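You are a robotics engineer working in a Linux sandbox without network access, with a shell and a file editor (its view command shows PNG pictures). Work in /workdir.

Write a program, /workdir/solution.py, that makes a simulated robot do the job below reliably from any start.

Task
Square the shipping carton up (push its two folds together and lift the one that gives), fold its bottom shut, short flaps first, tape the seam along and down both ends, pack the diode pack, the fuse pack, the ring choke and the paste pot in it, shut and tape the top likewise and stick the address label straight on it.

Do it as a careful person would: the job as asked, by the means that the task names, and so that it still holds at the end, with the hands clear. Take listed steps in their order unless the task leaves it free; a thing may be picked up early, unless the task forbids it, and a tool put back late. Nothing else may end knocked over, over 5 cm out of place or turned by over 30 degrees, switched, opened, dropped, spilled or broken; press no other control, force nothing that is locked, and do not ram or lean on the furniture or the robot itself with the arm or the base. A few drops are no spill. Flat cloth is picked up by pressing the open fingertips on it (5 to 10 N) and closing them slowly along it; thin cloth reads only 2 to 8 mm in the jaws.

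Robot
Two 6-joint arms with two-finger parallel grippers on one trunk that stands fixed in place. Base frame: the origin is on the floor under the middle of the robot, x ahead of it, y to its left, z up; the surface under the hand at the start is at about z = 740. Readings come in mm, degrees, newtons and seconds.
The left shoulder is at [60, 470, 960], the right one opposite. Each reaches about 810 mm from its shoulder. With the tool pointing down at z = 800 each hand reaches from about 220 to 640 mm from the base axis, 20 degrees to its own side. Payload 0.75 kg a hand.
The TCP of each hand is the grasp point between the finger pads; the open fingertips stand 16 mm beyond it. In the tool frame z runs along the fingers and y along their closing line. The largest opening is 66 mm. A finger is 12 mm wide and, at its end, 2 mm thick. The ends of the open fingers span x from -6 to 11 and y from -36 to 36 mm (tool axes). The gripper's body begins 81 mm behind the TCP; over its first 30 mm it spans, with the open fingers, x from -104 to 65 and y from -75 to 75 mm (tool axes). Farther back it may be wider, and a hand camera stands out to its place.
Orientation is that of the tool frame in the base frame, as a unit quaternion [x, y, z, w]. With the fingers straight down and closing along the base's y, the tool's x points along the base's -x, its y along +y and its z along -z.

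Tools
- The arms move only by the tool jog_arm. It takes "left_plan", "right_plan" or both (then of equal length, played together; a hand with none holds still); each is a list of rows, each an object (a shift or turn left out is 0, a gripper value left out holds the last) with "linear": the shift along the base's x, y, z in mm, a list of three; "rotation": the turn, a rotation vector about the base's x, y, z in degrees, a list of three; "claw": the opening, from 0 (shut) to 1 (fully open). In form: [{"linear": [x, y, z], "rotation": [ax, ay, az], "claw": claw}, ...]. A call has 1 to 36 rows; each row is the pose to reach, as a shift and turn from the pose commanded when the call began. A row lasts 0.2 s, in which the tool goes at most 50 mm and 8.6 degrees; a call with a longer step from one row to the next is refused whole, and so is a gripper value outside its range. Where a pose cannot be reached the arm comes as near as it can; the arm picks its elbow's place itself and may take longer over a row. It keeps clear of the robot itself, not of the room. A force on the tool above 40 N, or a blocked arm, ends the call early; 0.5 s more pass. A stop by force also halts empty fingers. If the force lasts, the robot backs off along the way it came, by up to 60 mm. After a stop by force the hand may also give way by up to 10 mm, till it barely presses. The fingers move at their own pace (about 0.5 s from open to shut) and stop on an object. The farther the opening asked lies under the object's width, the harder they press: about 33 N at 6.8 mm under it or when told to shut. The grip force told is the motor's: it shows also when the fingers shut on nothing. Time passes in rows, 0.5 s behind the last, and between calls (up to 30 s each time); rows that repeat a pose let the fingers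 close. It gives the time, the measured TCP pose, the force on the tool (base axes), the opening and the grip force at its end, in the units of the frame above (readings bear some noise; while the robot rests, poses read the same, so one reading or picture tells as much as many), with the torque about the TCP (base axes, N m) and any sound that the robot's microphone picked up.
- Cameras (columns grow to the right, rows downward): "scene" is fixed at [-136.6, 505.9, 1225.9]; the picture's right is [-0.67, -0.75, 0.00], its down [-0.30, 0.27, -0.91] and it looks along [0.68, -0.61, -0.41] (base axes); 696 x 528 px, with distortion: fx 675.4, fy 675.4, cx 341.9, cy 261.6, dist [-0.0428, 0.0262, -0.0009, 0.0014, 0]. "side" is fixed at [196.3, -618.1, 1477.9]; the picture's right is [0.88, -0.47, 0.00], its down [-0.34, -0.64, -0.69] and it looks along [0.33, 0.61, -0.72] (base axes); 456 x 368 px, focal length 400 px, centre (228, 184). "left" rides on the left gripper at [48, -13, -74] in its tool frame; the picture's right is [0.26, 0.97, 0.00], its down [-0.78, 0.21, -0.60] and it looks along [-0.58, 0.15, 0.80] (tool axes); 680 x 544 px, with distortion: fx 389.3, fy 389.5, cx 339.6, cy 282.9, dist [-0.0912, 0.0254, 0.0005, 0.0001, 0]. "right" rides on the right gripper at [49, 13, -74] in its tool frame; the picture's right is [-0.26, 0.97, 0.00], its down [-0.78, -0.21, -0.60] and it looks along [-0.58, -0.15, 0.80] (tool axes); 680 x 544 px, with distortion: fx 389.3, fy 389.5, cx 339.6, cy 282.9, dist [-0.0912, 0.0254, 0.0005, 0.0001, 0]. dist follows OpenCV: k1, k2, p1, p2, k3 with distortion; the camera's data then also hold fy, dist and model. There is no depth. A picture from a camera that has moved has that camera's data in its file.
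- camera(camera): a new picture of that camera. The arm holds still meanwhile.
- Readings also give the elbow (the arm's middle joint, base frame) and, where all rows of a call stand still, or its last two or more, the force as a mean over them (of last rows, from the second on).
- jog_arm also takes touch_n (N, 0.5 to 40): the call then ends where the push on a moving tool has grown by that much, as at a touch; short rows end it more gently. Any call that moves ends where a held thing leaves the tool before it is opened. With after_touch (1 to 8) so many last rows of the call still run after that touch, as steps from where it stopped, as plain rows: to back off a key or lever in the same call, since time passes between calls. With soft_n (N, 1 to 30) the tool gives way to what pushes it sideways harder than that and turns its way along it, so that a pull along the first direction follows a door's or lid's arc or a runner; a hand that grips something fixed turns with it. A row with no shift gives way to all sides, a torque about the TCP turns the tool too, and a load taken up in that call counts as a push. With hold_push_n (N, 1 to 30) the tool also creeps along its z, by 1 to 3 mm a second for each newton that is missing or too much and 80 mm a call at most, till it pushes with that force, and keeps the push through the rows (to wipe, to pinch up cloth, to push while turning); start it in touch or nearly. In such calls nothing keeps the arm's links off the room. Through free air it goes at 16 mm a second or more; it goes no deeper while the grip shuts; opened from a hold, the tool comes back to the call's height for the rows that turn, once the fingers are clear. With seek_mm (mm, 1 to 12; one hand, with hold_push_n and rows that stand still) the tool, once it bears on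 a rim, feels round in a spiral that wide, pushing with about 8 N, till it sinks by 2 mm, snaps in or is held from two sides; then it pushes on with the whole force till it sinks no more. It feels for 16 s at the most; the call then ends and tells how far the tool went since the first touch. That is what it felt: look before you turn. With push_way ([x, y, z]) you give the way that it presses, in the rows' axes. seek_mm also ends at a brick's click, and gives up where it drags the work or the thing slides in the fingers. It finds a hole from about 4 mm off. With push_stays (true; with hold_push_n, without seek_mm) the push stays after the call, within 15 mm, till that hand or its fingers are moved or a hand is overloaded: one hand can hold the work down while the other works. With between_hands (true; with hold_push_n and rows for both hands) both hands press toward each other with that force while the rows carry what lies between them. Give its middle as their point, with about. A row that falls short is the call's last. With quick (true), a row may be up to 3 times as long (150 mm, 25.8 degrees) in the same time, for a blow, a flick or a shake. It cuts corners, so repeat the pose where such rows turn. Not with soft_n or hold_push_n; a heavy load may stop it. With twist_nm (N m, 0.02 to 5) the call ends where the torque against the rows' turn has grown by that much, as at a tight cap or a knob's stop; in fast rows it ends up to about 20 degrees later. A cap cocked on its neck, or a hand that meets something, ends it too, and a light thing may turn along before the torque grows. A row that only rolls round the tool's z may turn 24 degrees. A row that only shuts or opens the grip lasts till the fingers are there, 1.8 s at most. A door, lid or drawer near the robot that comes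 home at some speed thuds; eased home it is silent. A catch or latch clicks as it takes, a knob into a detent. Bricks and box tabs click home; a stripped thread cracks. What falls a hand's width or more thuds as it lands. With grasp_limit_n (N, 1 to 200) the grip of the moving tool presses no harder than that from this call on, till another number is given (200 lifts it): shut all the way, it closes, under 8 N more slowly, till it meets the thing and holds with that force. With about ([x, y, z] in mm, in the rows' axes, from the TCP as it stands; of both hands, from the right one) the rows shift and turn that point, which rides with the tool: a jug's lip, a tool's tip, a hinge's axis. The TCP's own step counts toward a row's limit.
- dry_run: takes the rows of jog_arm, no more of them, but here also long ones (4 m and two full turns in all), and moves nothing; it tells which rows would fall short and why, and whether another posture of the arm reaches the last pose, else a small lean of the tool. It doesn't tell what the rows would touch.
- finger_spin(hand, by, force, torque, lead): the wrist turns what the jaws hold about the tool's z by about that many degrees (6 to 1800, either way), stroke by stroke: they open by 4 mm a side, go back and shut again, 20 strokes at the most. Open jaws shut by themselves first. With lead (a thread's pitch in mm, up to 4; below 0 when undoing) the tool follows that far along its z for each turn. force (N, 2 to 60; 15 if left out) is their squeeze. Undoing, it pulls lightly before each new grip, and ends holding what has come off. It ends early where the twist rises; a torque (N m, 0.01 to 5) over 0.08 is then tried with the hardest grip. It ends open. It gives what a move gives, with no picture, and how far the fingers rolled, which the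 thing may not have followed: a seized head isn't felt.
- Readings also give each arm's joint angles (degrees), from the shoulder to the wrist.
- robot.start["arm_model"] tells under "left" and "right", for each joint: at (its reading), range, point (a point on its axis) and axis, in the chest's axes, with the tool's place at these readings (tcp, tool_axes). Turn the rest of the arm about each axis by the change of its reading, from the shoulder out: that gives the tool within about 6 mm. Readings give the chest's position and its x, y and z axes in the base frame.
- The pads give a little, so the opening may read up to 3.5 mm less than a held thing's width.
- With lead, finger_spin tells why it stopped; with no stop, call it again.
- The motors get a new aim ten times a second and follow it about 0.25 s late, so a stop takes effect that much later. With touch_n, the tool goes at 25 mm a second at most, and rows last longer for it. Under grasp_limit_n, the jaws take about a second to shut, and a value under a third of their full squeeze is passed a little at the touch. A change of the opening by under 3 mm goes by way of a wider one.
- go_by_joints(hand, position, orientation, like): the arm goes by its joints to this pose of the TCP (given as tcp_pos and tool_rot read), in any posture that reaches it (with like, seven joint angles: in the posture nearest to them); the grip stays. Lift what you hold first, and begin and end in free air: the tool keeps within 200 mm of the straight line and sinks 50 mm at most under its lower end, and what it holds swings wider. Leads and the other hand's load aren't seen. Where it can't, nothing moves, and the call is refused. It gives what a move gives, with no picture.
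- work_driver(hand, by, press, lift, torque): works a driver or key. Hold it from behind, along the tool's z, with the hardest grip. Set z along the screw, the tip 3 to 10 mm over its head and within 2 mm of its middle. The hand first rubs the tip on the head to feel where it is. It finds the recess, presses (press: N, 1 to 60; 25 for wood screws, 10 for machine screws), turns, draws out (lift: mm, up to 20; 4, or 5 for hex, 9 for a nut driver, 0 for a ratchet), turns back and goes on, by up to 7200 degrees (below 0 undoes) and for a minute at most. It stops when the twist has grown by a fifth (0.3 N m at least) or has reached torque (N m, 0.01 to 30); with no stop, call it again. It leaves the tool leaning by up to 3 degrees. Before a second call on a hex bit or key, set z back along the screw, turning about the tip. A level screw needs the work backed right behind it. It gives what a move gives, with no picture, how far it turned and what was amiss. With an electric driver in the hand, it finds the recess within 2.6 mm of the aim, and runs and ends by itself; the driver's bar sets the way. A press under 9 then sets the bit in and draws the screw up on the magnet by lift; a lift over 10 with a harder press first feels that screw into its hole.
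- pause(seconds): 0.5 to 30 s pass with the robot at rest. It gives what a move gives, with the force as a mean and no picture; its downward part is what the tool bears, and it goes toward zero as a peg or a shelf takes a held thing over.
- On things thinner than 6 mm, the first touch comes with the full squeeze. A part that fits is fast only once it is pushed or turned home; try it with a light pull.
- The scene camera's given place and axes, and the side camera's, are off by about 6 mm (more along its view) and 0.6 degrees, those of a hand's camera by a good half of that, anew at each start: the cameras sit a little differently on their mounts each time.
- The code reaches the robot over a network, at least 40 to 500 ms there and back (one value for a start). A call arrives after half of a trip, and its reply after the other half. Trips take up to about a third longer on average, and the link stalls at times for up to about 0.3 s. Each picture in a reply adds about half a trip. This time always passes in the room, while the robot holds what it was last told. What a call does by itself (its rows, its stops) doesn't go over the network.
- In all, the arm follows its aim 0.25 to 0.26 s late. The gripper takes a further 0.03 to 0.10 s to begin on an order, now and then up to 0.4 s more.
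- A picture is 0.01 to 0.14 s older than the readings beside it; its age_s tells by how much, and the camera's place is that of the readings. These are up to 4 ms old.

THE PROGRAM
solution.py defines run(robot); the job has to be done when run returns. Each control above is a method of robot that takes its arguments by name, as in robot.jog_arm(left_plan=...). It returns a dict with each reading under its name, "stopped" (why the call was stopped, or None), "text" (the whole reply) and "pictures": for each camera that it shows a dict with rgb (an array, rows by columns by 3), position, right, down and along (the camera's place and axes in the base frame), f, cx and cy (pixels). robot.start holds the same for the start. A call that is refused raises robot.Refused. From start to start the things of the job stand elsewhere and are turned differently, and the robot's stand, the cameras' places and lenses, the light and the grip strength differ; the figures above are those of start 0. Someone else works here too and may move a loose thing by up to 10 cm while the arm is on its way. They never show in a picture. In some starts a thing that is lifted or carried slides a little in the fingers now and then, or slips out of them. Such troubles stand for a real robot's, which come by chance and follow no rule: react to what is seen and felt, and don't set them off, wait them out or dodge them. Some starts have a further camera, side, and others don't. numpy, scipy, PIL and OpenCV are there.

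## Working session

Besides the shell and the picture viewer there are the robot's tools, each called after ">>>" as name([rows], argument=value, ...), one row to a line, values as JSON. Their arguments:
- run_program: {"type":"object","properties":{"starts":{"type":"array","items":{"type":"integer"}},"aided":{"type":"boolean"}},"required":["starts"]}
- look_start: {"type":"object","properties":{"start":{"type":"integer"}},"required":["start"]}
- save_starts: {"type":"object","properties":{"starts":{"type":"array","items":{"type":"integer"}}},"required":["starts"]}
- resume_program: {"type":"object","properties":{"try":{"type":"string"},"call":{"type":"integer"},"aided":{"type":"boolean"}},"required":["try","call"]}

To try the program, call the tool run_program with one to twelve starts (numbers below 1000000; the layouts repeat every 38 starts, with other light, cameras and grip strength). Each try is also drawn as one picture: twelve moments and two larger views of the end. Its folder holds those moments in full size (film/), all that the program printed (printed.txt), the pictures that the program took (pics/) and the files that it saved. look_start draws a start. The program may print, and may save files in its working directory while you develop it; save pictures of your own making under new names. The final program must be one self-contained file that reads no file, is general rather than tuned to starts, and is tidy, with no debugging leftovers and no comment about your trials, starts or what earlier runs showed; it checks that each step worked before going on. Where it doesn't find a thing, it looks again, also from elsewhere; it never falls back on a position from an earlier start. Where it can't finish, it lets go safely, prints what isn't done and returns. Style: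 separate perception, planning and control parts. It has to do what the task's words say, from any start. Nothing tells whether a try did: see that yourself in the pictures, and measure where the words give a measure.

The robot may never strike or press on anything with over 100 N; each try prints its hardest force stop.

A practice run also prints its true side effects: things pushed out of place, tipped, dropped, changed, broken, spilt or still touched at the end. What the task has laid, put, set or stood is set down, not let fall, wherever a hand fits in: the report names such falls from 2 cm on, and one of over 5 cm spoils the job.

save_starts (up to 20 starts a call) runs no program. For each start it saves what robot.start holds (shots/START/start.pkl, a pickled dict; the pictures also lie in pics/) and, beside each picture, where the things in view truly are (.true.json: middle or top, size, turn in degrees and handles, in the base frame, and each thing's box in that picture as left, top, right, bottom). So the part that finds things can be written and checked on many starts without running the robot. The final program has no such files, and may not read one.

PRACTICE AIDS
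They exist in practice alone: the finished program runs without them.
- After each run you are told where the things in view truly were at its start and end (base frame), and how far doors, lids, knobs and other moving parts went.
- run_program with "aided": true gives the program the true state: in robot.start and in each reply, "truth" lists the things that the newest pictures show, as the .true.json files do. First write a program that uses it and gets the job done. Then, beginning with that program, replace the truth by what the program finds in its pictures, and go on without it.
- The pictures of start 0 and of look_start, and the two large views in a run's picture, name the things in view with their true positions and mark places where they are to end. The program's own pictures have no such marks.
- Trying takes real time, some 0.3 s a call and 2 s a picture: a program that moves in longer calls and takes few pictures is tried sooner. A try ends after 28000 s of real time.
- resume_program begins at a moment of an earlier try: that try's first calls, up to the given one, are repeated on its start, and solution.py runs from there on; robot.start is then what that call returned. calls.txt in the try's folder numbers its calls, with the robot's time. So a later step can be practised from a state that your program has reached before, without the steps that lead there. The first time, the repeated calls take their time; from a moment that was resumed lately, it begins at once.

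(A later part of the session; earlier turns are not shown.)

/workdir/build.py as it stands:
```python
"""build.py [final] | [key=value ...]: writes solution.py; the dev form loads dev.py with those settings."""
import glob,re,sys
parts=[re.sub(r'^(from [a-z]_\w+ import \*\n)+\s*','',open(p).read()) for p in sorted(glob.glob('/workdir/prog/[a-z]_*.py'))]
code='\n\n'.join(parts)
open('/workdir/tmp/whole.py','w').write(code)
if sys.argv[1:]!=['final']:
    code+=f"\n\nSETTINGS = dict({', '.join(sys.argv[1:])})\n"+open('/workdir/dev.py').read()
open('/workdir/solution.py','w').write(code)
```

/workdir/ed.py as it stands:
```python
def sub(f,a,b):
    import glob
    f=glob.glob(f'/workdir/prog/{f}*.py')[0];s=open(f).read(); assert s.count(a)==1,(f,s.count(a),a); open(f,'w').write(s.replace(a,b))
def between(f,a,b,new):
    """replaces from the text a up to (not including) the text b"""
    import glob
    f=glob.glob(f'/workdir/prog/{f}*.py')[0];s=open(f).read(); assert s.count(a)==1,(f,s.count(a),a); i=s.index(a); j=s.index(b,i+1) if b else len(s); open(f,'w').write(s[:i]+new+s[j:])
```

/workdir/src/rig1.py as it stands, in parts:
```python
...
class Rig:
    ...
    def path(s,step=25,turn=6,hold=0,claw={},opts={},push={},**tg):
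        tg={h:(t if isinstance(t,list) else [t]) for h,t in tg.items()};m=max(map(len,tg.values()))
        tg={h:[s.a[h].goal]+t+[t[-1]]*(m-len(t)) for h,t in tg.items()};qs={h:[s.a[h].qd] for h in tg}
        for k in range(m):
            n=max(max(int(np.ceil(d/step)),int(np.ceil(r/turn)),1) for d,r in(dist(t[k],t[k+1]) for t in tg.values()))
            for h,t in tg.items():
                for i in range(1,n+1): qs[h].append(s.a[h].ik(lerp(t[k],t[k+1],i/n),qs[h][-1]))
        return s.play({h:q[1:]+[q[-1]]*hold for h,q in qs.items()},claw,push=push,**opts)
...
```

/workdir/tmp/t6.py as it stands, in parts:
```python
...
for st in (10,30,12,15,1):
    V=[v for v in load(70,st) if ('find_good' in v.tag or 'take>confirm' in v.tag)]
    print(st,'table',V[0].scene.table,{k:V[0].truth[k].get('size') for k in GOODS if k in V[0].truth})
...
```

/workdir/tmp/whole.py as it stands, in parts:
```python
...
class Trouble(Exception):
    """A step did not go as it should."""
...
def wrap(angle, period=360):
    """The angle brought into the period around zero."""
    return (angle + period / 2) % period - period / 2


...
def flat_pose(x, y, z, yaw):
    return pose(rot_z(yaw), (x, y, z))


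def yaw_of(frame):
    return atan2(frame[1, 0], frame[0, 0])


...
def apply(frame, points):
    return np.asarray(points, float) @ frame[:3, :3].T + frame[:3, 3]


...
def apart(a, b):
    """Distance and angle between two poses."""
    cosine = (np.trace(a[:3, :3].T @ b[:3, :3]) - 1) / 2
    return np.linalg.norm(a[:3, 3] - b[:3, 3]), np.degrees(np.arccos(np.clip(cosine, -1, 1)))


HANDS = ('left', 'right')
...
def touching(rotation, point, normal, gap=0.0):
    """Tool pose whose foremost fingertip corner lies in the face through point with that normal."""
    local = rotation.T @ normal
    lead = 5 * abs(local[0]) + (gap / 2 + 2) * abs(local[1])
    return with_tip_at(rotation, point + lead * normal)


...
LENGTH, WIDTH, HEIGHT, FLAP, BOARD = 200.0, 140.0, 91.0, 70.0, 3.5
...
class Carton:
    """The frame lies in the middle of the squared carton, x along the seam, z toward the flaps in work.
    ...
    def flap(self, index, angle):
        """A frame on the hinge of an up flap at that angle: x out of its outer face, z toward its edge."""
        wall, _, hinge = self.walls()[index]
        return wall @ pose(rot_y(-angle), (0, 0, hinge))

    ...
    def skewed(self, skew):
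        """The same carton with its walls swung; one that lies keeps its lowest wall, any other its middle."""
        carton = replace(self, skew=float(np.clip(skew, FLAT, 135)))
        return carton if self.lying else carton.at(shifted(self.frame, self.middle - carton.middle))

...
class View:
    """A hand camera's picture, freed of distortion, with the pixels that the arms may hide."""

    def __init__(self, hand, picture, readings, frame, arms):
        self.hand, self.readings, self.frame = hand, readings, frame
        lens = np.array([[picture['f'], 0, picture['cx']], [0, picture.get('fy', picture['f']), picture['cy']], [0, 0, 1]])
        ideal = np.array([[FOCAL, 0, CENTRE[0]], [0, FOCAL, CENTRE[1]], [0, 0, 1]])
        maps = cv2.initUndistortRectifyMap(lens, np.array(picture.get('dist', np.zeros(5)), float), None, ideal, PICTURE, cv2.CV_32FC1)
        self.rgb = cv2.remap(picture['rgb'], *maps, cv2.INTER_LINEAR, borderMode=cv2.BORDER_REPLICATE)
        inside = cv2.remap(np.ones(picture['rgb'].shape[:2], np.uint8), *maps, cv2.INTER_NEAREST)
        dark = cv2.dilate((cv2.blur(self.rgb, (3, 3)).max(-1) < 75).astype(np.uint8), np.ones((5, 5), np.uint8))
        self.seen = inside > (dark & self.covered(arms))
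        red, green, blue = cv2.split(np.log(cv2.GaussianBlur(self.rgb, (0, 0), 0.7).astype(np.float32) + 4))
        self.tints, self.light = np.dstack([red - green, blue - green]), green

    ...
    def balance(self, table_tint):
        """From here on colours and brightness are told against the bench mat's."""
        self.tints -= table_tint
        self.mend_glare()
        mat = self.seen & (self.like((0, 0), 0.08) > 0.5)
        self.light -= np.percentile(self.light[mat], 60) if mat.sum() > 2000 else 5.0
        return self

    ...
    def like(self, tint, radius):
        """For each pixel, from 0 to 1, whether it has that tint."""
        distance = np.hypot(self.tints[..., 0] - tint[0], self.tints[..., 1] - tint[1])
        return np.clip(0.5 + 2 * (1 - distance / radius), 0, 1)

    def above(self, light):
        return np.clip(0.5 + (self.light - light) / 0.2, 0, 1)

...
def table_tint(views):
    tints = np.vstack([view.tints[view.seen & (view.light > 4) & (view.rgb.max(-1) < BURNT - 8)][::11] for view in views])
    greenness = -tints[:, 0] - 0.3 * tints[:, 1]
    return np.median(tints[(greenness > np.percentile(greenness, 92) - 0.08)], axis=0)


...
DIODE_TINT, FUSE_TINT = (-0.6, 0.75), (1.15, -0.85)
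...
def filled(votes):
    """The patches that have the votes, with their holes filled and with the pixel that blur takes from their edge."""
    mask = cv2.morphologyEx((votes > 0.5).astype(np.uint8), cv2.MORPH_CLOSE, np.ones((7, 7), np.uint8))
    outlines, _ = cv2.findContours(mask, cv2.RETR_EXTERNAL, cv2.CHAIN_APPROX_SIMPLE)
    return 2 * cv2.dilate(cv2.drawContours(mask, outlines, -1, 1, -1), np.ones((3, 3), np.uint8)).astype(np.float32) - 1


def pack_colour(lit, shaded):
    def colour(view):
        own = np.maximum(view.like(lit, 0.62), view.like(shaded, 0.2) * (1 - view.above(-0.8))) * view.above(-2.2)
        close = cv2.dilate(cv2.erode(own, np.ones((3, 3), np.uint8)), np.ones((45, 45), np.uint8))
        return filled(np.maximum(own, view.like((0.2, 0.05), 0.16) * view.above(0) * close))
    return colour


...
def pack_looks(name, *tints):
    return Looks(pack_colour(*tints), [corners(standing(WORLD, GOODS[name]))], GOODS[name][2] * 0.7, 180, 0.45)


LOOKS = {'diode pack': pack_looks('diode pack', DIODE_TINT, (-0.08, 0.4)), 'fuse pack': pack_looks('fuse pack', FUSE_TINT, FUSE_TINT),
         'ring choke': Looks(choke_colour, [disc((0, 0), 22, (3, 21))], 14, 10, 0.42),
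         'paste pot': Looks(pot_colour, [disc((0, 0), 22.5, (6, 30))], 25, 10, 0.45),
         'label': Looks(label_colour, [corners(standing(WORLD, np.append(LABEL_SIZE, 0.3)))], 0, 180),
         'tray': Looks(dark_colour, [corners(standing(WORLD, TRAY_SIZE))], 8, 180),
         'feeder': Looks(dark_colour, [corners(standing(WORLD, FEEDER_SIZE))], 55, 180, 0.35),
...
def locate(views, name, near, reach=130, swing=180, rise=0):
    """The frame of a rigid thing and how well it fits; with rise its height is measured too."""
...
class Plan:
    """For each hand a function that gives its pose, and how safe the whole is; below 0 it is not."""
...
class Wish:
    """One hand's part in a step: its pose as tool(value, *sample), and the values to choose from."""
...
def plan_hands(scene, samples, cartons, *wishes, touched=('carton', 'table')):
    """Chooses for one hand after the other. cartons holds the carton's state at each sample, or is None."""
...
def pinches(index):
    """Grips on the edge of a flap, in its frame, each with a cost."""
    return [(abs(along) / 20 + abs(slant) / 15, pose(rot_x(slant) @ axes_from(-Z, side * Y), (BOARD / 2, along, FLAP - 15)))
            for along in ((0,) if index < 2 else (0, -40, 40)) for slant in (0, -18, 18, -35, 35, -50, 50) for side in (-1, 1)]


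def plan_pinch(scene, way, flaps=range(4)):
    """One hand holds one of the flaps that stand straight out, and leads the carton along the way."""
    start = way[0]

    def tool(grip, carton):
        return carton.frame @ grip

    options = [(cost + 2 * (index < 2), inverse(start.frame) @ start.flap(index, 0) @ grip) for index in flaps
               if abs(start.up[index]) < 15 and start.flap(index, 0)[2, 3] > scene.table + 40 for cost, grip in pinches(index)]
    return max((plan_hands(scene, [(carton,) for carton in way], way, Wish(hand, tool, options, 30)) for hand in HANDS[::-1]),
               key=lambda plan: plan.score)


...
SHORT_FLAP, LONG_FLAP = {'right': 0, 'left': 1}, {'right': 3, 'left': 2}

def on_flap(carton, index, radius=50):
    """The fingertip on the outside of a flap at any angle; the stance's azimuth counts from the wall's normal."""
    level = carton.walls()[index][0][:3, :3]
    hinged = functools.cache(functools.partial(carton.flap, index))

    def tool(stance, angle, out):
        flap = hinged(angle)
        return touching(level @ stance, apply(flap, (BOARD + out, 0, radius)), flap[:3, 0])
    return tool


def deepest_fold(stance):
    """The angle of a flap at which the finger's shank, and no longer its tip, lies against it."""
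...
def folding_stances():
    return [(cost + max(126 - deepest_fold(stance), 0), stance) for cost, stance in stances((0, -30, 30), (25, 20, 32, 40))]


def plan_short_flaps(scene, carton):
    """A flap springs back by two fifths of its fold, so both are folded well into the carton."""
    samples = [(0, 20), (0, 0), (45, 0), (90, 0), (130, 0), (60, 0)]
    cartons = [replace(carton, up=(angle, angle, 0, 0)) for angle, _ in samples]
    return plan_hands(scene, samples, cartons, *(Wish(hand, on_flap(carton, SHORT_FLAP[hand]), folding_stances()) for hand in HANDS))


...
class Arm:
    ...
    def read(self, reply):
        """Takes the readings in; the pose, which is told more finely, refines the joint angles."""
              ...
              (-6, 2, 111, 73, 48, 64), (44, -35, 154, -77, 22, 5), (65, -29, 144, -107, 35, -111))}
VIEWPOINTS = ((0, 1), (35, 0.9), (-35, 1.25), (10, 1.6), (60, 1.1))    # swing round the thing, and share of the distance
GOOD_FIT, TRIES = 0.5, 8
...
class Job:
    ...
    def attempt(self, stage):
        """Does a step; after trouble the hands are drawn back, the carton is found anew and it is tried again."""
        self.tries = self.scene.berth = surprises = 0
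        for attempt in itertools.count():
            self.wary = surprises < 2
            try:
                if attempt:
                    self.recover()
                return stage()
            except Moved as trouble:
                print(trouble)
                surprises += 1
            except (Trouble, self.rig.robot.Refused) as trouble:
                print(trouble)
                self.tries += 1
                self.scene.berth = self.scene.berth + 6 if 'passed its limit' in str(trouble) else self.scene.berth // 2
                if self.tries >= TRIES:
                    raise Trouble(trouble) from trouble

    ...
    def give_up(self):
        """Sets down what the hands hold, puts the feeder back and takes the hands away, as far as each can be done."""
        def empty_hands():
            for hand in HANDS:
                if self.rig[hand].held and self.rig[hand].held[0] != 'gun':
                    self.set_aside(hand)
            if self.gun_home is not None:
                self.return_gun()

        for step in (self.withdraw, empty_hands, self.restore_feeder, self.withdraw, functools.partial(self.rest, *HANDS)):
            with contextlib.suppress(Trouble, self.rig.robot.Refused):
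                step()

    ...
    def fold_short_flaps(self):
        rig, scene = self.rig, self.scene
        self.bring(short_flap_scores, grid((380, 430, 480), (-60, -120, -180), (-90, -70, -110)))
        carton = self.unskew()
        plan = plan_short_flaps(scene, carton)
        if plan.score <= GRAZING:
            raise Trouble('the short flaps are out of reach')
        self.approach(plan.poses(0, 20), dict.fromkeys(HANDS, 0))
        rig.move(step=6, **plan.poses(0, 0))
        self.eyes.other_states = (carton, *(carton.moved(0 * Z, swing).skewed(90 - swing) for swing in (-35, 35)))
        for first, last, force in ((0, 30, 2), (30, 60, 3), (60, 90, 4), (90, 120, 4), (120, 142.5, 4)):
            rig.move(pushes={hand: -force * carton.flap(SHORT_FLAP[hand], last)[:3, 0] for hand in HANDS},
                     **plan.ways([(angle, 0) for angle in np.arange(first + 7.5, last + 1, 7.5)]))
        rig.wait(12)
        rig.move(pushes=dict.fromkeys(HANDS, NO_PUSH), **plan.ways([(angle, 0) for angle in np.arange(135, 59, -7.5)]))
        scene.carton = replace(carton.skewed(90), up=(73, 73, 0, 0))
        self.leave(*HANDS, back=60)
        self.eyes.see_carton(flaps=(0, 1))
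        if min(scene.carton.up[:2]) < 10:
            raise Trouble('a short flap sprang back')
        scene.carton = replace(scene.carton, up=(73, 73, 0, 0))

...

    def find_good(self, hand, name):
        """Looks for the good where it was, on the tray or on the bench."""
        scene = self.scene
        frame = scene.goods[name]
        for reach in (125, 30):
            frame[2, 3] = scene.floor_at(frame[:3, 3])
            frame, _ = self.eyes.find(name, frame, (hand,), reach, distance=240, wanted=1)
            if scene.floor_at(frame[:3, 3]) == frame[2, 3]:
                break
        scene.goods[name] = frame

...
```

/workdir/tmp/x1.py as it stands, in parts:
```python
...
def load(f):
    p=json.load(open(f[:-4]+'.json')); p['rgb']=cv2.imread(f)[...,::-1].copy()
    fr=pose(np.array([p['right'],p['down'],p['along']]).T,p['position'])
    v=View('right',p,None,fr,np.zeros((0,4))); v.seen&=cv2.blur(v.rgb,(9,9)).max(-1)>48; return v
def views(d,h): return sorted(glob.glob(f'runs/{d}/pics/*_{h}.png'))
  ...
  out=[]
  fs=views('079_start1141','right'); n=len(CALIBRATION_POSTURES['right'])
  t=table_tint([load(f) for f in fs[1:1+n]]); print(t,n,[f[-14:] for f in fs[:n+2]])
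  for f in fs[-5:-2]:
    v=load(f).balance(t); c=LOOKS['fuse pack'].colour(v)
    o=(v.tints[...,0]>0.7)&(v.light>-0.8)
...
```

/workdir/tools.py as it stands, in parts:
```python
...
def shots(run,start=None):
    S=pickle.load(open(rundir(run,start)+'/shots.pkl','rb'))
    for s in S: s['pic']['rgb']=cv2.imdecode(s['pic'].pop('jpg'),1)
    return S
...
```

```bash
cd /workdir; sed -n 82,95p runs/080_start1174/trace.txt | cut -c1-250; python - <<'E'
import glob,cv2,json,numpy as np
A=[f'runs/079_start1174/pics/{n}.png' for n in('176_left','177_right','248_left','249_right')]
B=sorted(glob.glob('runs/080_start1174/pics/*.png'))[-4:-2]
ims=[]
for f in A+B:
    j=json.load(open(f[:-4]+'.json')); print(f[5:],j['position'],j['along'])
    ims.append(cv2.resize(cv2.imread(f),(510,408)))
cv2.imwrite('tmp/b.png',np.vstack([np.hstack(ims[0::2]),np.hstack(ims[1::2])]))
E
sed -n 95,156p runs/079_start1174/calls.txt | awk '{printf "%s:%s%s ",$1,$2,substr($4,1,1)}'; grep -n "    def draw" -A32 prog/f_job.py;  grep -n "    def approach" -A22 prog/f_job.py; grep -n "    def confirm_carton" -A14 prog/f_job.py
```

```text
128 t345 fold_short_flaps>approach>move |l [387 90 947] e[1 1 0] F[1 -2 5] g0.2/26 |r [474 -149 946] e[0 1 0] F[2 1 4] g0.3/26  c[369 -51 856]y-69t90 
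129 t346 fold_short_flaps>move |l [394 70 946] e[1 0 -1] F[-8 9 -2] g0.2/26 |r [469 -130 948] e[1 0 2] F[-13 -8 -2] g0.3/26  c[369 -51 856]y-69t90 
130 t348 fold_short_flaps>move |l [404 49 941] e[4 5 -1] F[-10 14  0] g0.2/26 |r [470 -118 943] e[10 -13  0] F[-9 -13  0] g0.3/26 lbf=23 rbf=16 c[372 -55 856]y-69t90 
131 t349 fold_short_flaps>move |l [410 28 924] e[3 4 0] F[-9 12 2] g0.2/26 |r [462 -93 926] e[8 -9 1] F[4 -3 6] g0.3/26 lbf=55 rbf=53 c[371 -56 856]y-69t90 
132 t351 fold_short_flaps>move |l [414 19 903] e[4 3 2] F[2 0 8] g0.2/25 |r [459 -84 903] e[8 -8 1] F[2 -1 8] g0.3/26 lbf=86 c[371 -56 856]y-69t90 
133 t352 fold_short_flaps>move |l [412 20 879] e[3 2 2] F[2 -3 8] g0.2/26 |r [455 -82 879] e[2 -2 2] F[1 2 6] g0.3/26 lbf=117 rbf=116 c[371 -56 856]y-69t90 
134 t354 fold_short_flaps>move |l [410 23 873] e[4 -5 12] F[13 -17  4] g0.2/26 |r [455 -82 871] e[0 7 10] F[5 7 15] g0.3/25 lbf=125 rbf=126 c[371 -54 856]y-69t90 
136 t370 fold_short_flaps>move |l [407 24 924] e[0 0 -1] F[10 -12 -2] g0.2/26 |r [454 -84 922] e[0 0 -3] F[2 3 -5] g0.3/26 lbf=74 rbf=76 c[371 -54 856]y-69t90 
137 t371 fold_short_flaps>leave>move |l [400 47 979] e[0 -1 0] F[8 -9 -1] g0.2/26 |r [462 -109 976] e[1 0 -3] F[2 2 -5] g0.3/25 lbf=74 rbf=76 c[371 -54 856]y-69t90 
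138 t376 fold_short_flaps>see>see_carton>look>travel |l [322 121 1112] e[1 0 1] F[0 0 -6] g65.8/0 lbf=74 rbf=76 c[371 -54 856]y-69t90 
140 t380 fold_short_flaps>see>see_carton>look>travel |r [308 -178 1115] e[0 0 1] F[7 8 5] g65.9/0 lbf=74 rbf=76 c[371 -54 856]y-69t90 
079_start1174/pics/176_left.png [417.8, 137.4, 1080.0] [0.4509, -0.1456, -0.8806]
079_start1174/pics/177_right.png [309.2, -141.2, 1084.4] [0.3597, -0.2276, -0.9049]
079_start1174/pics/248_left.png [408.8, 44.8, 1081.6] [-0.0423, -0.128, -0.9909]
079_start1174/pics/249_right.png [551.3, -250.6, 1073.5] [0.439, 0.1009, -0.8928]
080_start1174/pics/157_left.png [347.2, 101.4, 1080.0] [0.4504, 0.1606, -0.8783]
080_start1174/pics/158_right.png [456.3, -178.3, 1082.2] [0.4369, 0.0385, -0.8987]
95:226.2j 96:226.5c 97:233.8j 98:234.0c 99:240.3j 100:247.5j 101:247.7c 102:248.1c 103:249.7j 104:251.3j 105:258.8j 106:260.2j 107:276.9p 108:281.7j 109:283.1j 110:291.9j 111:292.8j 112:293.0c 113:300.5j 114:300.7c 115:309.3j 116:314.1j 117:314.3c 118:316.0j 119:317.7j 120:324.2j 121:325.6j 122:327.1j 123:328.6j 124:332.0j 125:332.2c 126:336.9j 127:337.1c 128:340.7j 129:343.2j 130:343.4c 131:345.1j 132:346.8j 133:348.9j 134:350.3j 135:351.8j 136:353.1j 137:356.5j 138:356.7c 139:359.6j 140:359.8c 141:363.8j 142:368.7j 143:368.9c 144:369.3c 145:371.1j 146:372.2j 147:373.3j 148:374.4j 149:376.0j 150:377.5j 151:379.1j 152:380.7j 153:382.2j 154:383.5j 155:396.3p 156:399.2j 318:    def draw(self, goal, flaps=range(4)):
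319-        """Leads the open carton by one of these flaps."""
320-        rig, scene = self.rig, self.scene
321-        start = scene.carton
322-        _, way = best_way(scene, start, goal)
323-        plan = plan_pinch(scene, way, flaps)
324-        if plan.score <= GRAZING:
325-            raise Trouble('no hand can lead the carton there')
326-        (hand, tool), = plan.tools.items()
327-        self.rest(OTHER[hand])
328-        self.approach(plan.poses(start), {hand: 30})
329-        rig.stay(4, gaps={hand: 0})
330-        if rig[hand].gap < 0.8:
331-            rig.stay(2, gaps={hand: 30})
332-            raise Trouble('the fingers missed the flap')
333-        self.eyes.other_states = (start, goal)
334-        rig.move(step=14, turning=4, **{hand: [shifted(tool(carton), 2 * Z) for carton in way]})
335-        rig.move(hold=2, **{hand: tool(goal)})
336-        scene.carton = goal
337-        rig.stay(3, gaps={hand: 26})
338-        self.leave(hand)
339-
340-    def carry(self, goal):
341-        """Takes the carton between both hands to the goal."""
342-        rig, scene = self.rig, self.scene
343-        start = scene.carton
344-        plan, way = plan_carry(scene, start, goal), carry_way(scene, start, goal)
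345-        if plan.score <= GRAZING:
346-            raise Trouble('the hands cannot carry the carton there')
347-        grip, *_ = squeeze_frame(start, goal)
348-
349-        def squeeze(carton):
350-            across = (carton.frame @ grip)[:3, 0]
137:    def approach(self, poses, gaps, back=STANDOFF, check=True):
138-        """Brings the hands along their fingers to poses by the carton, after a last look at it."""
139-        for hand, tool in poses.items():
140-            self.rig.travel(hand, backed(tool, back), gaps[hand], hold=1)
141-        if check and self.wary:
142-            self.eyes.confirm_carton(*poses)
143-        self.rig.move(step=15, hold=1, **poses)
144-        self.rig.settle(*poses)
145-
146-    def leave(self, *hands, back=STANDOFF):
147-        self.rig.move(step=15, pushes=dict.fromkeys(hands, NO_PUSH), **{hand: backed(self.rig[hand].goal, back) for hand in hands})
148-
149-    def lift_off(self, hand, shift):
150-        """Eases a downward push before the hand rises, so that it drags nothing along."""
151-        goal = self.rig[hand].goal
152-        self.rig.move(step=4, pushes={hand: NO_PUSH}, **{hand: shifted(goal, 12 * Z)})
153-        self.rig.move(step=12, **{hand: shifted(goal, shift)})
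154-
155-    def withdraw(self):
156-        """Frees the hands from whatever they touch. The gun is put back while the left hand still holds the carton."""
157-        rig = self.rig
158-        for hand in HANDS[::-1]:
159-            arm = rig[hand]
86:    def confirm_carton(self, *hands):
87-        if any(disagreement(self.rig.picture(hand), self.scene.carton, self.scene.edge) > 0.1 for hand in hands):
88-            raise Moved('the carton is not where it was seen')
89-
90-
91-class Job:
92-    def __init__(self, robot):
93-        self.scene = Scene()
94-        self.rig = Rig(robot, self.scene)
95-        self.eyes = Eyes(self.rig, self.scene)
96-        self.tries = 0
97-        self.wary = True
98-        self.gun_home = self.feeder_home = None
99-        self.taped = self.label_laid = False
100-
```

View /workdir/tmp/b.png

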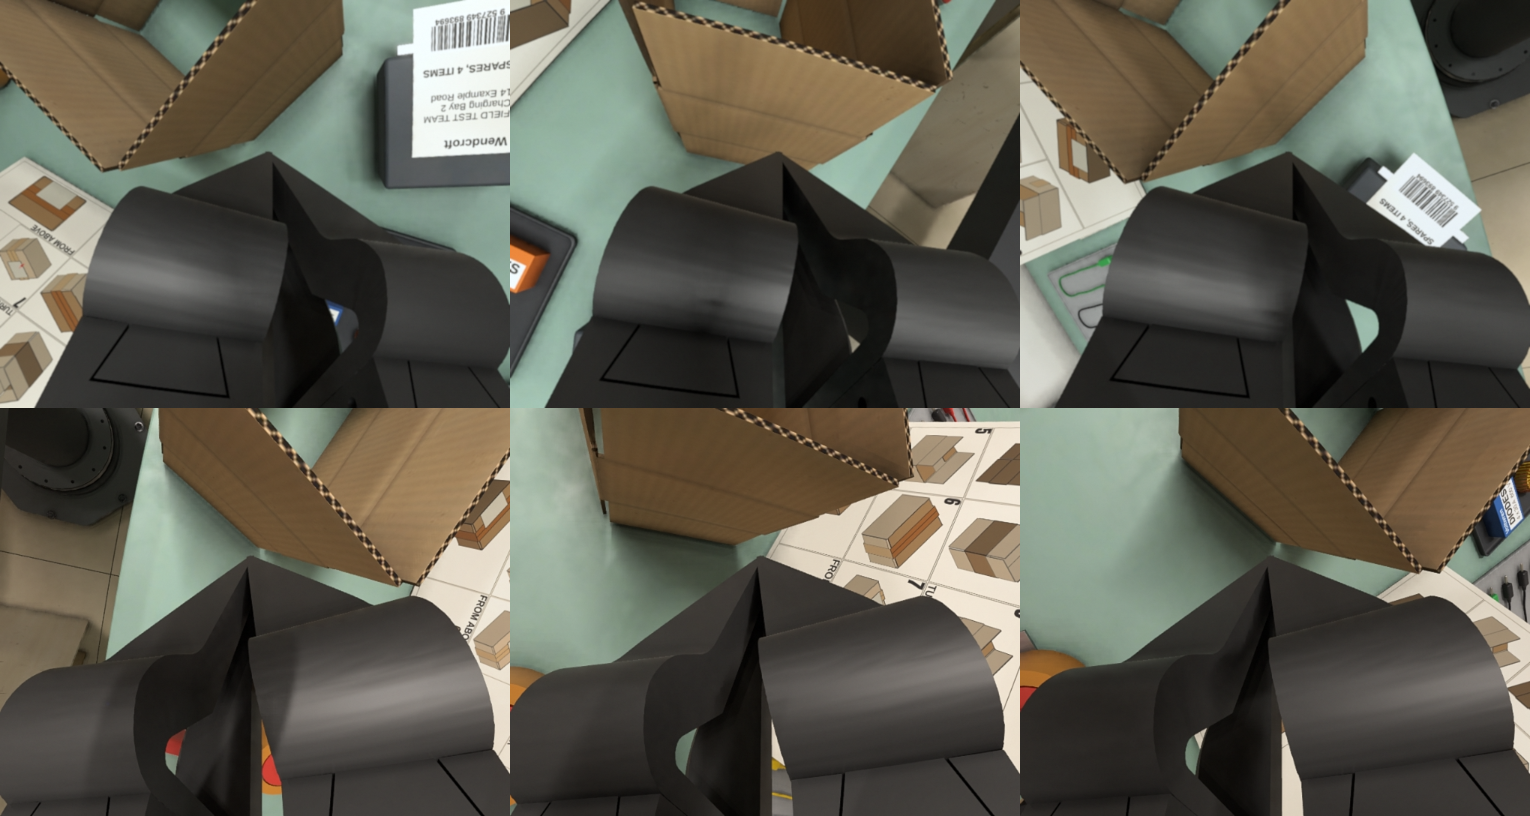

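```bash
cd /workdir; cat > tmp/x2.py <<'E'
from x1 import *
import pickle
def pack_colour2(lit, shaded, pale):
    def colour(view):
        own = np.maximum(view.like(lit, 0.62), view.like(shaded, 0.2) * (1 - view.above(-0.8))) * view.above(-2.2)
        def near(votes, size):
            return cv2.dilate(cv2.erode(votes, np.ones((3, 3), np.uint8)), np.ones((size, size), np.uint8))
        border = view.like(pale, 0.22) * view.above(-0.8) * near(own, 131)
        close = np.maximum(near(own, 45), cv2.dilate(border, np.ones((31, 31), np.uint8)))
        return filled(np.maximum(np.maximum(own, border), view.like((0.2, 0.05), 0.16) * view.above(0) * close))
    return colour
LOOKS['b']=replace(LOOKS['fuse pack'],colour=pack_colour2(FUSE_TINT,FUSE_TINT,(0.68,-0.42)))
LOOKS['c']=replace(LOOKS['fuse pack'],colour=pack_colour((1.05,-0.7),FUSE_TINT))
LOOKS['d']=replace(LOOKS['fuse pack'],colour=pack_colour((1.08,-0.6),(1.3,-1.25)))
N=('fuse pack','b','c','d')
fs=views('079_start1141','right'); t=table_tint([load(f) for f in fs[1:8]])
for f in fs[-5:]:
    v=load(f).balance(t); print([round(float(locate([v],k,flat_pose(344,-18,740,-85),125,rise=0)[1]),2) for k in N])
for d in sorted(glob.glob('runs/07[78]_*/shots.pkl'))[6:]:
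    S=[s for s in pickle.load(open(d,'rb')) if s['stage']==11 and ('find_good' in s['tag'] or 'take>confirm' in s['tag']) and 'fuse pack' in s['fresh']][-3:]
    row=[]
    for s in S:
        v=View(s['cam'],s['pic'],s['readings'],s['frame'],s['arms']).balance(s['tint']); T=s['truth']['fuse pack']
        fl=s['frame']; z=pickle.loads(s['scene'])[2]['table']+T['centre'][2]-755
        near=flat_pose(*T['centre'][:2],z,T['yaw']); R=[locate([v],k,near,0 if 'confirm' in s['tag'] else 125) for k in N]
        row.append(' '.join(f"{q:.2f}/{apart(f,R[0][0])[0]:.0f}/{abs(wrap(yaw_of(f)-T['yaw'],180)):.0f}" for f,q in R))
    print(d[5:17],' | '.join(row),flush=True)
E
cd /workdir; PYTHONPATH=tmp timeout 100 ./py tmp/x2.py
```

```text
Traceback (most recent call last):
  File "/workdir/tmp/x2.py", line 1, in <module>
    from x1 import *
  File "/workdir/tmp/x1.py", line 2, in <module>
    from whole import *
  File "/workdir/tmp/whole.py", line 11, in <module>
    import cv2
ModuleNotFoundError: No module named 'cv2'
```

```bash
cd /workdir; cat > tmp/e1.py <<'E'
import sys; sys.path.insert(0,'/workdir')
from ed import *
sub('d_s','def on_flap(carton, index, radius=50):','def on_flap(carton, index, radius=50, along=0):')
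sub('d_s','''        return touching(level @ stance, apply(flap, (BOARD + out, 0, radius)), flap[:3, 0])
    return tool


def deepest''','''        return touching(level @ stance, apply(flap, (BOARD + out, along, radius)), flap[:3, 0])
    return tool


def deepest''')
sub('d_s','''def plan_short_flaps(scene, carton):
    """A flap springs back by two fifths of its fold, so both are folded well into the carton."""''','''def plan_short_flaps(scene, carton, along=0):
    """A flap springs back by two fifths of its fold, so both are folded well into the carton.

    Pushed off their middles by along, the flaps also urge the walls toward a greater skew.
    """''')
sub('d_s','''    return plan_hands(scene, samples, cartons, *(Wish(hand, on_flap(carton, SHORT_FLAP[hand]), folding_stances()) for hand in HANDS))''',
'''    return plan_hands(scene, samples, cartons,
                      *(Wish(hand, on_flap(carton, SHORT_FLAP[hand], along=along), folding_stances()) for hand in HANDS))''')
sub('f_','plan = plan_short_flaps(scene, carton)','plan = plan_short_flaps(scene, carton, self.flap_aim)')
sub('f_','''            raise Trouble('a short flap sprang back')''','''            self.flap_aim += np.clip((90 - scene.carton.skew) / 4, -5, 5)     # the next push works against the way the walls gave
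            raise Trouble('a short flap sprang back')''')
sub('f_','''        self.tries = 0
        self.wary = True''','''        self.tries = self.flap_aim = 0
        self.wary = True''')
sub('d_s','''for cost, grip in pinches(index)]
''','''for cost, grip in pinches(index)]
    if not options:
        return Plan(-99, {})
''')
sub('f_','''            except (Trouble, self.rig.robot.Refused) as trouble:''','''            except (*SETBACKS, self.rig.robot.Refused) as trouble:''')
sub('f_','''        for step in (self.withdraw, empty_hands, self.restore_feeder, self.withdraw, functools.partial(self.rest, *HANDS)):
            with contextlib.suppress(Trouble, self.rig.robot.Refused):''','''        for step in (self.withdraw, empty_hands, self.restore_feeder, self.withdraw, functools.partial(self.rest, *HANDS)):
            with contextlib.suppress(*SETBACKS, self.rig.robot.Refused):''')
sub('f_','''VIEWPOINTS = (''','''SETBACKS = (Trouble, ArithmeticError, LookupError, ValueError)           # an unforeseen state may also leave a fit or a plan empty
VIEWPOINTS = (''')
E
python tmp/e1.py; python build.py final; cat > tmp/x3.py <<'E'
import sys; sys.path.insert(0,'/workdir/tmp')
from whole import *
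import pickle
c=Carton(**pickle.load(open('runs/080_start1174/states.pkl','rb'))[6][1][2]['scene'][2]['carton'][2])
for s in (0,5):
    print(s,[round(float(np.linalg.norm(np.subtract(*[apply(c.skewed(k).flap(i,0),(BOARD,s,50)) for i in (0,1)]))),2) for k in (70,80,90,100,110)])
E
./py tmp/x3.py; sed -i '1s/.*/import sys; sys.path.insert(0,"tmp")\nfrom x1 import */' tmp/x2.py;  timeout 70 ./py tmp/x2.py
```

```text
0 [206.59, 206.9, 207.0, 206.9, 206.59]
5 [210.11, 208.81, 207.24, 205.46, 203.5]
[0.23, 0.58, 0.51, 0.56]
[0.11, 0.49, 0.31, 0.47]
[0.23, 0.72, 0.77, 0.78]
[0.05, 0.71, 0.6, 0.65]
[0.31, 0.5, 0.51, 0.55]
077_start81/ 
Traceback (most recent call last):
  File "/workdir/tmp/x2.py", line 24, in <module>
    v=View(s['cam'],s['pic'],s['readings'],s['frame'],s['arms']).balance(s['tint']); T=s['truth']['fuse pack']
      ~~~~^^^^^^^^^^^^^^^^^^^^^^^^^^^^^^^^^^^^^^^^^^^^^^^^^^^^^^
  File "/workdir/tmp/whole.py", line 522, in __init__
    self.rgb = cv2.remap(picture['rgb'], *maps, cv2.INTER_LINEAR, borderMode=cv2.BORDER_REPLICATE)
                         ~~~~~~~^^^^^^^
KeyError: 'rgb'
```

```bash
cd /workdir; sed -n 20p dev.py | cut -c1-250; python - <<'E'
s=open('tmp/x2.py').read()
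s=s.replace("        v=View(s['cam']","        e=[x for x in s['pic'].values() if isinstance(x,(bytes,np.ndarray)) and len(x)>1000][0]; s['pic']['rgb']=cv2.imdecode(np.frombuffer(bytes(e),np.uint8),1)[...,::(-1 if '::-1' in open('dev.py').read().split('\\n')[19] else 1)].copy()\n        v=View(s['cam']")
open('tmp/x2.py','w').write(s)
E
timeout 60 ./py tmp/x2.py | tail -n +6
```

```text
    p=dict(picture); p['jpg']=cv2.imencode('.png',p.pop('rgb'))[1]
077_start81/ 
077_start83/ 0.32/0/2 0.87/8/1 0.81/7/0 0.87/7/1 | 0.56/0/2 0.69/0/2 0.82/1/2 0.82/2/1 | 0.65/0/0 0.74/1/0 0.80/0/0 0.79/0/0
077_start84/ 0.87/0/0 0.89/0/0 0.86/0/0 0.85/0/0 | 0.63/0/0 0.81/2/2 0.84/1/1 0.86/1/1 | 0.83/0/0 0.86/0/0 0.88/0/0 0.90/0/0
077_start85/ 0.88/0/1 0.88/0/1 0.82/0/1 0.82/0/1 | 0.57/0/0 0.65/1/0 0.82/1/0 0.89/1/0 | 0.80/0/0 0.87/0/0 0.82/1/1 0.82/1/1
077_start86/ 0.85/0/1 0.85/0/0 0.84/0/0 0.82/1/1 | 0.61/0/0 0.78/1/0 0.77/1/1 0.79/1/0 | 0.58/0/0 0.70/0/0 0.69/0/0 0.71/0/0
077_start87/ 
078_start100 0.86/0/0 0.89/0/0 0.92/1/1 0.90/1/1 | 0.57/0/0 0.87/1/0 0.90/1/0 0.91/1/0 | 0.83/0/0 0.88/0/0 0.90/0/0 0.90/0/0
078_start101 0.90/0/1 0.93/0/1 0.87/0/0 0.85/0/0 | 0.60/0/1 0.88/0/1 0.89/1/1 0.89/1/2 | 0.68/0/0 0.79/0/0 0.77/0/1 0.79/0/1
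078_start104 0.89/0/1 0.91/0/1 0.90/0/0 0.87/0/0 | 0.76/0/1 0.88/1/0 0.93/0/1 0.91/0/1 | 0.71/0/3 0.63/1/5 0.75/1/2 0.76/1/2
078_start106 0.86/0/0 0.87/0/0 0.87/0/0 0.86/0/0 | 0.77/0/1 0.85/1/1 0.88/0/0 0.89/0/0 | 0.51/0/1 0.66/0/1 0.67/0/0 0.69/0/0
078_start81/ 0.58/0/1 0.61/0/0 0.52/0/2 0.62/1/0 | 0.61/0/0 0.86/1/1 0.84/1/1 0.89/1/1 | 0.45/0/2 0.64/0/3 0.81/1/1 0.82/1/1
078_start87/ 0.79/0/0 0.81/0/0 0.88/1/0 0.89/1/0 | 0.71/0/2 0.86/0/0 0.87/1/1 0.89/0/1 | 0.64/0/1 0.75/0/1 0.73/0/1 0.76/0/1
078_start88/ 0.84/0/1 0.90/0/0 0.89/0/0 0.90/0/0 | 0.85/0/0 0.88/0/1 0.91/0/0 0.91/0/0 | 0.89/0/1 0.89/0/1 0.85/0/1 0.85/0/1
078_start91/ 0.79/0/1 0.88/1/0 0.87/1/1 0.86/1/1 | 0.87/0/0 0.96/1/0 0.94/1/0 0.95/1/0 | 0.85/0/0 0.90/0/0 0.90/1/0 0.95/0/0
078_start93/ 0.85/0/0 0.88/0/0 0.91/0/0 0.91/0/0 | 0.60/0/0 0.85/0/1 0.84/1/0 0.90/1/0 | 0.81/0/2 0.83/0/2 0.86/0/1 0.86/0/1
078_start95/ 0.81/0/1 0.86/0/1 0.87/0/1 0.87/0/0 | 0.79/0/0 0.91/1/1 0.93/0/1 0.94/0/0 | 0.61/0/2 0.71/1/1 0.81/0/1 0.85/0/1
078_start96/ 0.52/0/3 0.91/1/1 0.81/0/0 0.93/1/1 | 0.17/0/58 0.84/11/1 0.78/10/1 0.75/10/1 | 0.76/0/1 0.87/1/1 0.80/1/1 0.81/1/1
078_start99/ 0.83/0/1 0.84/0/1 0.86/0/1 0.83/0/1 | 0.84/0/0 0.95/1/0 0.92/1/0 0.93/1/0 | 0.82/0/0 0.87/0/0 0.92/0/0 0.91/1/1
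```

```bash
cd /workdir; cat > tmp/e1.py <<'E'
import sys; sys.path.insert(0,'/workdir')
from ed import *
sub('c_',"""(-0.08, 0.4)), 'fuse pack': pack_looks('fuse pack', FUSE_TINT, FUSE_TINT),""","""(-0.08, 0.4)),
         'fuse pack': pack_looks('fuse pack', (1.08, -0.62), (1.3, -1.25)),""")
E
python tmp/e1.py; python build.py final; sed -n 226,234p prog/f_job.py; cat > tmp/x4.py <<'E'
import sys; sys.path.insert(0,"tmp")
from x1 import *
import pickle
LOOKS['o']=replace(LOOKS['fuse pack'],colour=pack_colour(FUSE_TINT,FUSE_TINT))
for d in sorted(glob.glob('runs/078_*/shots.pkl')):
    A=pickle.load(open(d,'rb')); S=[s for s in A if s['stage']==1 and s['tag'].startswith('survey>find>') and s['cam']=='left'][:2]; V=[]
    for s in S:
        s['pic']['rgb']=cv2.imdecode(s['pic']['jpg'],1); V.append(View(s['cam'],s['pic'],s['readings'],s['frame'],s['arms']).balance(s['tint']))
    T=s['truth']['fuse pack']; near=flat_pose(*T['centre'][:2],pickle.loads(s['scene'])[2]['table']+5,T['yaw'])
    print(d[5:17],[f"{q:.2f}/{apart(f,near)[0]:.0f}" for f,q in (locate(V,k,near,130) for k in('o','fuse pack'))],flush=True)
E
(timeout 50 ./py tmp/x4.py &  timeout 55 ./py tmp/u6.py 76 34 5 | cut -c1-500; wait); cmp solution.py tmp/whole.py && echo final; rm -rf prog_81; cp -r prog prog_81
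```

```text
        scene.tray, over_tray = eyes.find('tray', flat_pose(575, 190, scene.table, 0), ('left',), 170)
        for name in GOODS:
            near = shifted(scene.tray, TRAY_FLOOR * Z)
            frame, quality = locate(over_tray, name, near, 95)
            scene.goods[name] = frame if quality > LOOKS[name].good_fit else eyes.find(name, near, ('left',), 110, distance=260)[0]
        middle, over_carton = eyes.find('flat carton', flat_pose(460, -160, scene.table, -90), HANDS, 180, distance=420)
        gun, over_gun = eyes.find('gun', flat_pose(625, -540, scene.table + GUN_HALF, 0), ('right',), 180, 40, distance=400)
        scene.edge = find_edge(views + over_carton + over_gun, scene.table)
        scene.carton, scene.gun = flat_carton(giving_way(over_carton, middle)), gun
078_start100 ['0.81/3', '0.83/2']
078_start101 ['0.90/6', '0.85/5']
078_start104 ['0.81/6', '0.83/6']
078_start106 ['0.79/2', '0.84/1']
078_start81/ ['0.64/4', '0.87/3']
078_start87/ ['0.74/4', '0.88/4']
078_start88/ ['0.88/3', '0.91/3']
078_start91/ ['0.75/3', '0.84/4']
078_start93/ ['0.92/8', '0.88/7']
078_start95/ ['0.89/1', '0.84/1']
078_start96/ ['0.76/4', '0.67/2']
078_start99/ ['0.76/5', '0.81/4']
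34 ok draw(356,-192,-90) [5:6s] draw(368,-132,-90) [6:2s] draw(420,-170,0) [7:1s] [8:1s] carry(420,-170,0) carry(420,-170,-180) [9:5s] draw(460,-196,20) [10:2s] [11:1s] [12:1s] [13:1s] draw(454,-120,-60) [14:3s] draw(432,-182,-5) [15:2s] [16:1s] carry(430,-130,-25) [17:4s] [18:0s]
final
```

>>> run_program(starts=[2282,2285,2288,2291,2294,2297,2300,2303,2306,2309,2312])

```text
start 2282: the program ran to its end; ended at 1738 s after 828 calls; force stops 0; side effects: none; picture: runs/081_start2282/film.png
truly, at the start (base frame, mm): shipping carton middle [407.0, -47.0, 742.0], turned -84.0 degrees; diode pack middle [514.0, 213.0, 759.0], turned 87.0 degrees; shipping carton inside top [367.0, -52.0, 813.0], turned -84.0 degrees; fuse pack middle [519.0, 310.0, 760.0], turned 87.0 degrees; ring choke middle [590.0, 207.0, 756.0], turned 87.0 degrees; paste pot middle [594.0, 302.0, 760.0], turned 87.0 degrees; address label middle [341.0, 186.0, 815.0], turned -99.0 degrees; label feeder middle [366.0, 182.0, 777.0], turned -99.0 degrees; shipping carton left bottom flap middle [326.0, -26.0, 748.0], turned to 0.0 degrees (shut 90.0, open 0.0); shipping carton front bottom flap middle [326.0, -56.0, 742.0], turned to 0.0 degrees (shut 90.0, open 0.0); shipping carton left wall middle [403.0, -17.0, 748.0], turned to 2.0 degrees (shut 90.0, open 0.0); goods tray middle [554.0, 253.0, 746.0], turned 87.0 degrees; shipping carton back bottom flap middle [341.0, -195.0, 751.0], turned to 0.0 degrees (shut 90.0, open 0.0); shipping carton left top flap middle [480.0, -9.0, 748.0], turned to 0.0 degrees (shut 90.0, open 0.0); shipping carton back wall middle [422.0, -186.0, 751.0], turned to 178.0 degrees (shut 90.0, open 0.0); shipping carton right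 bottom flap middle [349.0, -225.0, 744.0], turned to -0.0 degrees (shut 90.0, open 0.0)
truly, at the end (base frame, mm): shipping carton middle [410.0, -190.0, 787.0], turned 160.0 degrees; diode pack middle [465.0, -107.0, 761.0], turned -109.0 degrees; shipping carton inside top [435.0, -123.0, 748.0], turned 160.0 degrees; fuse pack middle [420.0, -78.0, 761.0], turned -111.0 degrees; ring choke middle [438.0, -170.0, 757.0], turned -34.0 degrees; paste pot middle [384.0, -149.0, 762.0], turned -53.0 degrees; address label middle [437.0, -101.0, 835.0], turned -108.0 degrees; shipping carton front top flap middle [422.0, -157.0, 833.0], turned to 90.1 degrees (shut 90.0, open 0.0); label feeder middle [364.0, 182.0, 777.0], turned -101.0 degrees; red tape gun middle [498.0, -412.0, 769.0], turned 3.0 degrees; shipping carton right top flap middle [370.0, -98.0, 829.0], turned to 89.8 degrees (shut 90.0, open 0.0); shipping carton left top flap middle [493.0, -146.0, 829.0], turned to 89.8 degrees (shut 90.0, open 0.0); shipping carton back top flap middle [441.0, -87.0, 833.0], turned to 90.2 degrees (shut 90.0, open 0.0); shipping carton front bottom flap middle [422.0, -157.0, 742.0], turned to 90.0 degrees (shut 90.0, open 0.0); shipping carton right wall middle [336.0, -87.0, 787.0], turned to 87.4 degrees (shut 90.0, open 0.0); shipping carton left wall middle [527.0, -156.0, 787.0], turned to 87.4 degrees (shut 90.0, open 0.0)
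truly, parts that move: shipping carton left bottom flap turns from 90 (shut) to 0 (open) degrees: 0 at the start, 0 to 118.2 on the way, 89.7 at the end; shipping carton front bottom flap turns from 90 (shut) to 0 (open) degrees: 0 at the start, -2 to 90.4 on the way, 90 at the end; shipping carton left wall turns from 90 (shut) to 0 (open) degrees: 2 at the start, 2 to 135 on the way, 87.4 at the end; shipping carton back bottom flap turns from 90 (shut) to 0 (open) degrees: 0 at the start, -2.4 to 90.5 on the way, 90 at the end; shipping carton left top flap turns from 90 (shut) to 0 (open) degrees: 0 at the start, 0 to 126.7 on the way, 89.8 at the end; shipping carton back wall turns from 90 (shut) to 0 (open) degrees: 178 at the start, 45 to 178 on the way, 92.6 at the end; shipping carton right bottom flap turns from 90 (shut) to 0 (open) degrees: -0 at the start, -0.7 to 126.1 on the way, 89.7 at the end; shipping carton right wall turns from 90 (shut) to 0 (open) degrees: 2 at the start, 2 to 135 on the way, 87.4 at the end
The carton is packed, taped and labelled.

start 2285: the program ran to its end; ended at 2070 s after 839 calls; force stops 0; side effects: none; picture: runs/081_start2285/film.png
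truly, at the start (base frame, mm): shipping carton middle [502.0, -166.0, 742.0], turned -112.0 degrees; diode pack middle [647.0, 193.0, 759.0], turned -86.0 degrees; shipping carton inside top [465.0, -151.0, 813.0], turned -112.0 degrees; fuse pack middle [653.0, 96.0, 760.0], turned -86.0 degrees; ring choke middle [571.0, 191.0, 756.0], turned -86.0 degrees; paste pot middle [577.0, 96.0, 760.0], turned -86.0 degrees; address label middle [392.0, 87.0, 815.0], turned -84.0 degrees; label feeder middle [418.0, 90.0, 777.0], turned -84.0 degrees; shipping carton front bottom flap middle [426.0, -135.0, 742.0], turned to 0.0 degrees (shut 90.0, open 0.0); shipping carton left bottom flap middle [441.0, -109.0, 748.0], turned to 0.0 degrees (shut 90.0, open 0.0); shipping carton back bottom flap middle [373.0, -265.0, 751.0], turned to 0.0 degrees (shut 90.0, open 0.0); shipping carton right bottom flap middle [366.0, -294.0, 744.0], turned to -0.0 degrees (shut 90.0, open 0.0); shipping carton left wall middle [513.0, -138.0, 748.0], turned to 2.0 degrees (shut 90.0, open 0.0); shipping carton back wall middle [449.0, -296.0, 751.0], turned to 178.0 degrees (shut 90.0, open 0.0); shipping carton left top flap middle [585.0, -168.0, 748.0], turned to 0.0 degrees (shut 90.0, open 0.0); shipping carton front top flap middle [577.0, -197.0, 742.0], turned to 0.0 degrees (shut 90.0, open 0.0)
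truly, at the end (base frame, mm): shipping carton middle [441.0, -167.0, 787.0], turned 174.0 degrees; diode pack middle [470.0, -74.0, 760.0], turned -94.0 degrees; shipping carton inside top [448.0, -96.0, 748.0], turned 174.0 degrees; fuse pack middle [413.0, -57.0, 762.0], turned -103.0 degrees; ring choke middle [459.0, -139.0, 757.0], turned 157.0 degrees; paste pot middle [404.0, -135.0, 762.0], turned 100.0 degrees; address label middle [449.0, -74.0, 835.0], turned -94.0 degrees; shipping carton front top flap middle [445.0, -132.0, 833.0], turned to 90.1 degrees (shut 90.0, open 0.0); shipping carton right top flap middle [379.0, -87.0, 829.0], turned to 89.7 degrees (shut 90.0, open 0.0); shipping carton right wall middle [344.0, -85.0, 787.0], turned to 87.3 degrees (shut 90.0, open 0.0); shipping carton left top flap middle [511.0, -104.0, 829.0], turned to 89.8 degrees (shut 90.0, open 0.0); label feeder middle [400.0, 92.0, 777.0], turned -84.0 degrees; shipping carton back top flap middle [446.0, -60.0, 833.0], turned to 90.1 degrees (shut 90.0, open 0.0); shipping carton front bottom flap middle [445.0, -132.0, 742.0], turned to 90.0 degrees (shut 90.0, open 0.0); red tape gun middle [554.0, -530.0, 769.0], turned -9.0 degrees; shipping carton left wall middle [546.0, -106.0, 787.0], turned to 87.3 degrees (shut 90.0, open 0.0)
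truly, parts that move: shipping carton front bottom flap turns from 90 (shut) to 0 (open) degrees: 0 at the start, -2.1 to 90.4 on the way, 90 at the end; shipping carton left bottom flap turns from 90 (shut) to 0 (open) degrees: 0 at the start, 0 to 118.4 on the way, 89.7 at the end; shipping carton back bottom flap turns from 90 (shut) to 0 (open) degrees: 0 at the start, -2.3 to 90.4 on the way, 90 at the end; shipping carton right bottom flap turns from 90 (shut) to 0 (open) degrees: -0 at the start, -0 to 125.9 on the way, 89.7 at the end; shipping carton left wall turns from 90 (shut) to 0 (open) degrees: 2 at the start, 2 to 135 on the way, 87.3 at the end; shipping carton back wall turns from 90 (shut) to 0 (open) degrees: 178 at the start, 45 to 178 on the way, 92.7 at the end; shipping carton left top flap turns from 90 (shut) to 0 (open) degrees: 0 at the start, 0 to 126.4 on the way, 89.8 at the end; shipping carton front top flap turns from 90 (shut) to 0 (open) degrees: 0 at the start, -0.8 to 90.4 on the way, 90.1 at the end
The carton is packed, taped and labelled.

start 2288: the program ran to its end; ended at 1913 s after 854 calls; force stops 0; side effects: none; picture: runs/081_start2288/film.png
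truly, at the start (base frame, mm): shipping carton middle [478.0, -13.0, 742.0], turned -83.0 degrees; diode pack middle [597.0, 343.0, 759.0], turned -81.0 degrees; shipping carton inside top [438.0, -18.0, 813.0], turned -83.0 degrees; fuse pack middle [612.0, 248.0, 760.0], turned -81.0 degrees; ring choke middle [522.0, 334.0, 756.0], turned -81.0 degrees; paste pot middle [536.0, 241.0, 760.0], turned -81.0 degrees; address label middle [356.0, 237.0, 815.0], turned -88.0 degrees; shipping carton front bottom flap middle [397.0, -23.0, 742.0], turned to 0.0 degrees (shut 90.0, open 0.0); shipping carton back bottom flap middle [415.0, -162.0, 751.0], turned to 0.0 degrees (shut 90.0, open 0.0); shipping carton left bottom flap middle [397.0, 7.0, 748.0], turned to 0.0 degrees (shut 90.0, open 0.0); label feeder middle [382.0, 238.0, 777.0], turned -88.0 degrees; shipping carton right bottom flap middle [423.0, -191.0, 744.0], turned to -0.0 degrees (shut 90.0, open 0.0); shipping carton back wall middle [496.0, -151.0, 751.0], turned to 178.0 degrees (shut 90.0, open 0.0); shipping carton left wall middle [474.0, 17.0, 748.0], turned to 2.0 degrees (shut 90.0, open 0.0); goods tray middle [566.0, 296.0, 746.0], turned -81.0 degrees; shipping carton right wall middle [500.0, -181.0, 744.0], turned to 2.0 degrees (shut 90.0, open 0.0)
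truly, at the end (base frame, mm): shipping carton middle [408.0, -199.0, 787.0], turned 155.0 degrees; diode pack middle [468.0, -121.0, 760.0], turned -113.0 degrees; shipping carton inside top [438.0, -134.0, 748.0], turned 155.0 degrees; fuse pack middle [425.0, -91.0, 761.0], turned -112.0 degrees; ring choke middle [434.0, -180.0, 757.0], turned 144.0 degrees; paste pot middle [383.0, -158.0, 762.0], turned 141.0 degrees; address label middle [443.0, -111.0, 835.0], turned -113.0 degrees; label feeder middle [382.0, 238.0, 777.0], turned -88.0 degrees; shipping carton front top flap middle [423.0, -167.0, 833.0], turned to 90.1 degrees (shut 90.0, open 0.0); red tape gun middle [471.0, -363.0, 769.0], turned -6.0 degrees; shipping carton left top flap middle [495.0, -161.0, 829.0], turned to 89.8 degrees (shut 90.0, open 0.0); shipping carton right top flap middle [376.0, -103.0, 829.0], turned to 89.8 degrees (shut 90.0, open 0.0); shipping carton back top flap middle [447.0, -98.0, 833.0], turned to 90.2 degrees (shut 90.0, open 0.0); shipping carton front bottom flap middle [423.0, -167.0, 742.0], turned to 90.0 degrees (shut 90.0, open 0.0); shipping carton left wall middle [528.0, -175.0, 787.0], turned to 87.4 degrees (shut 90.0, open 0.0); shipping carton right wall middle [343.0, -90.0, 787.0], turned to 87.4 degrees (shut 90.0, open 0.0)
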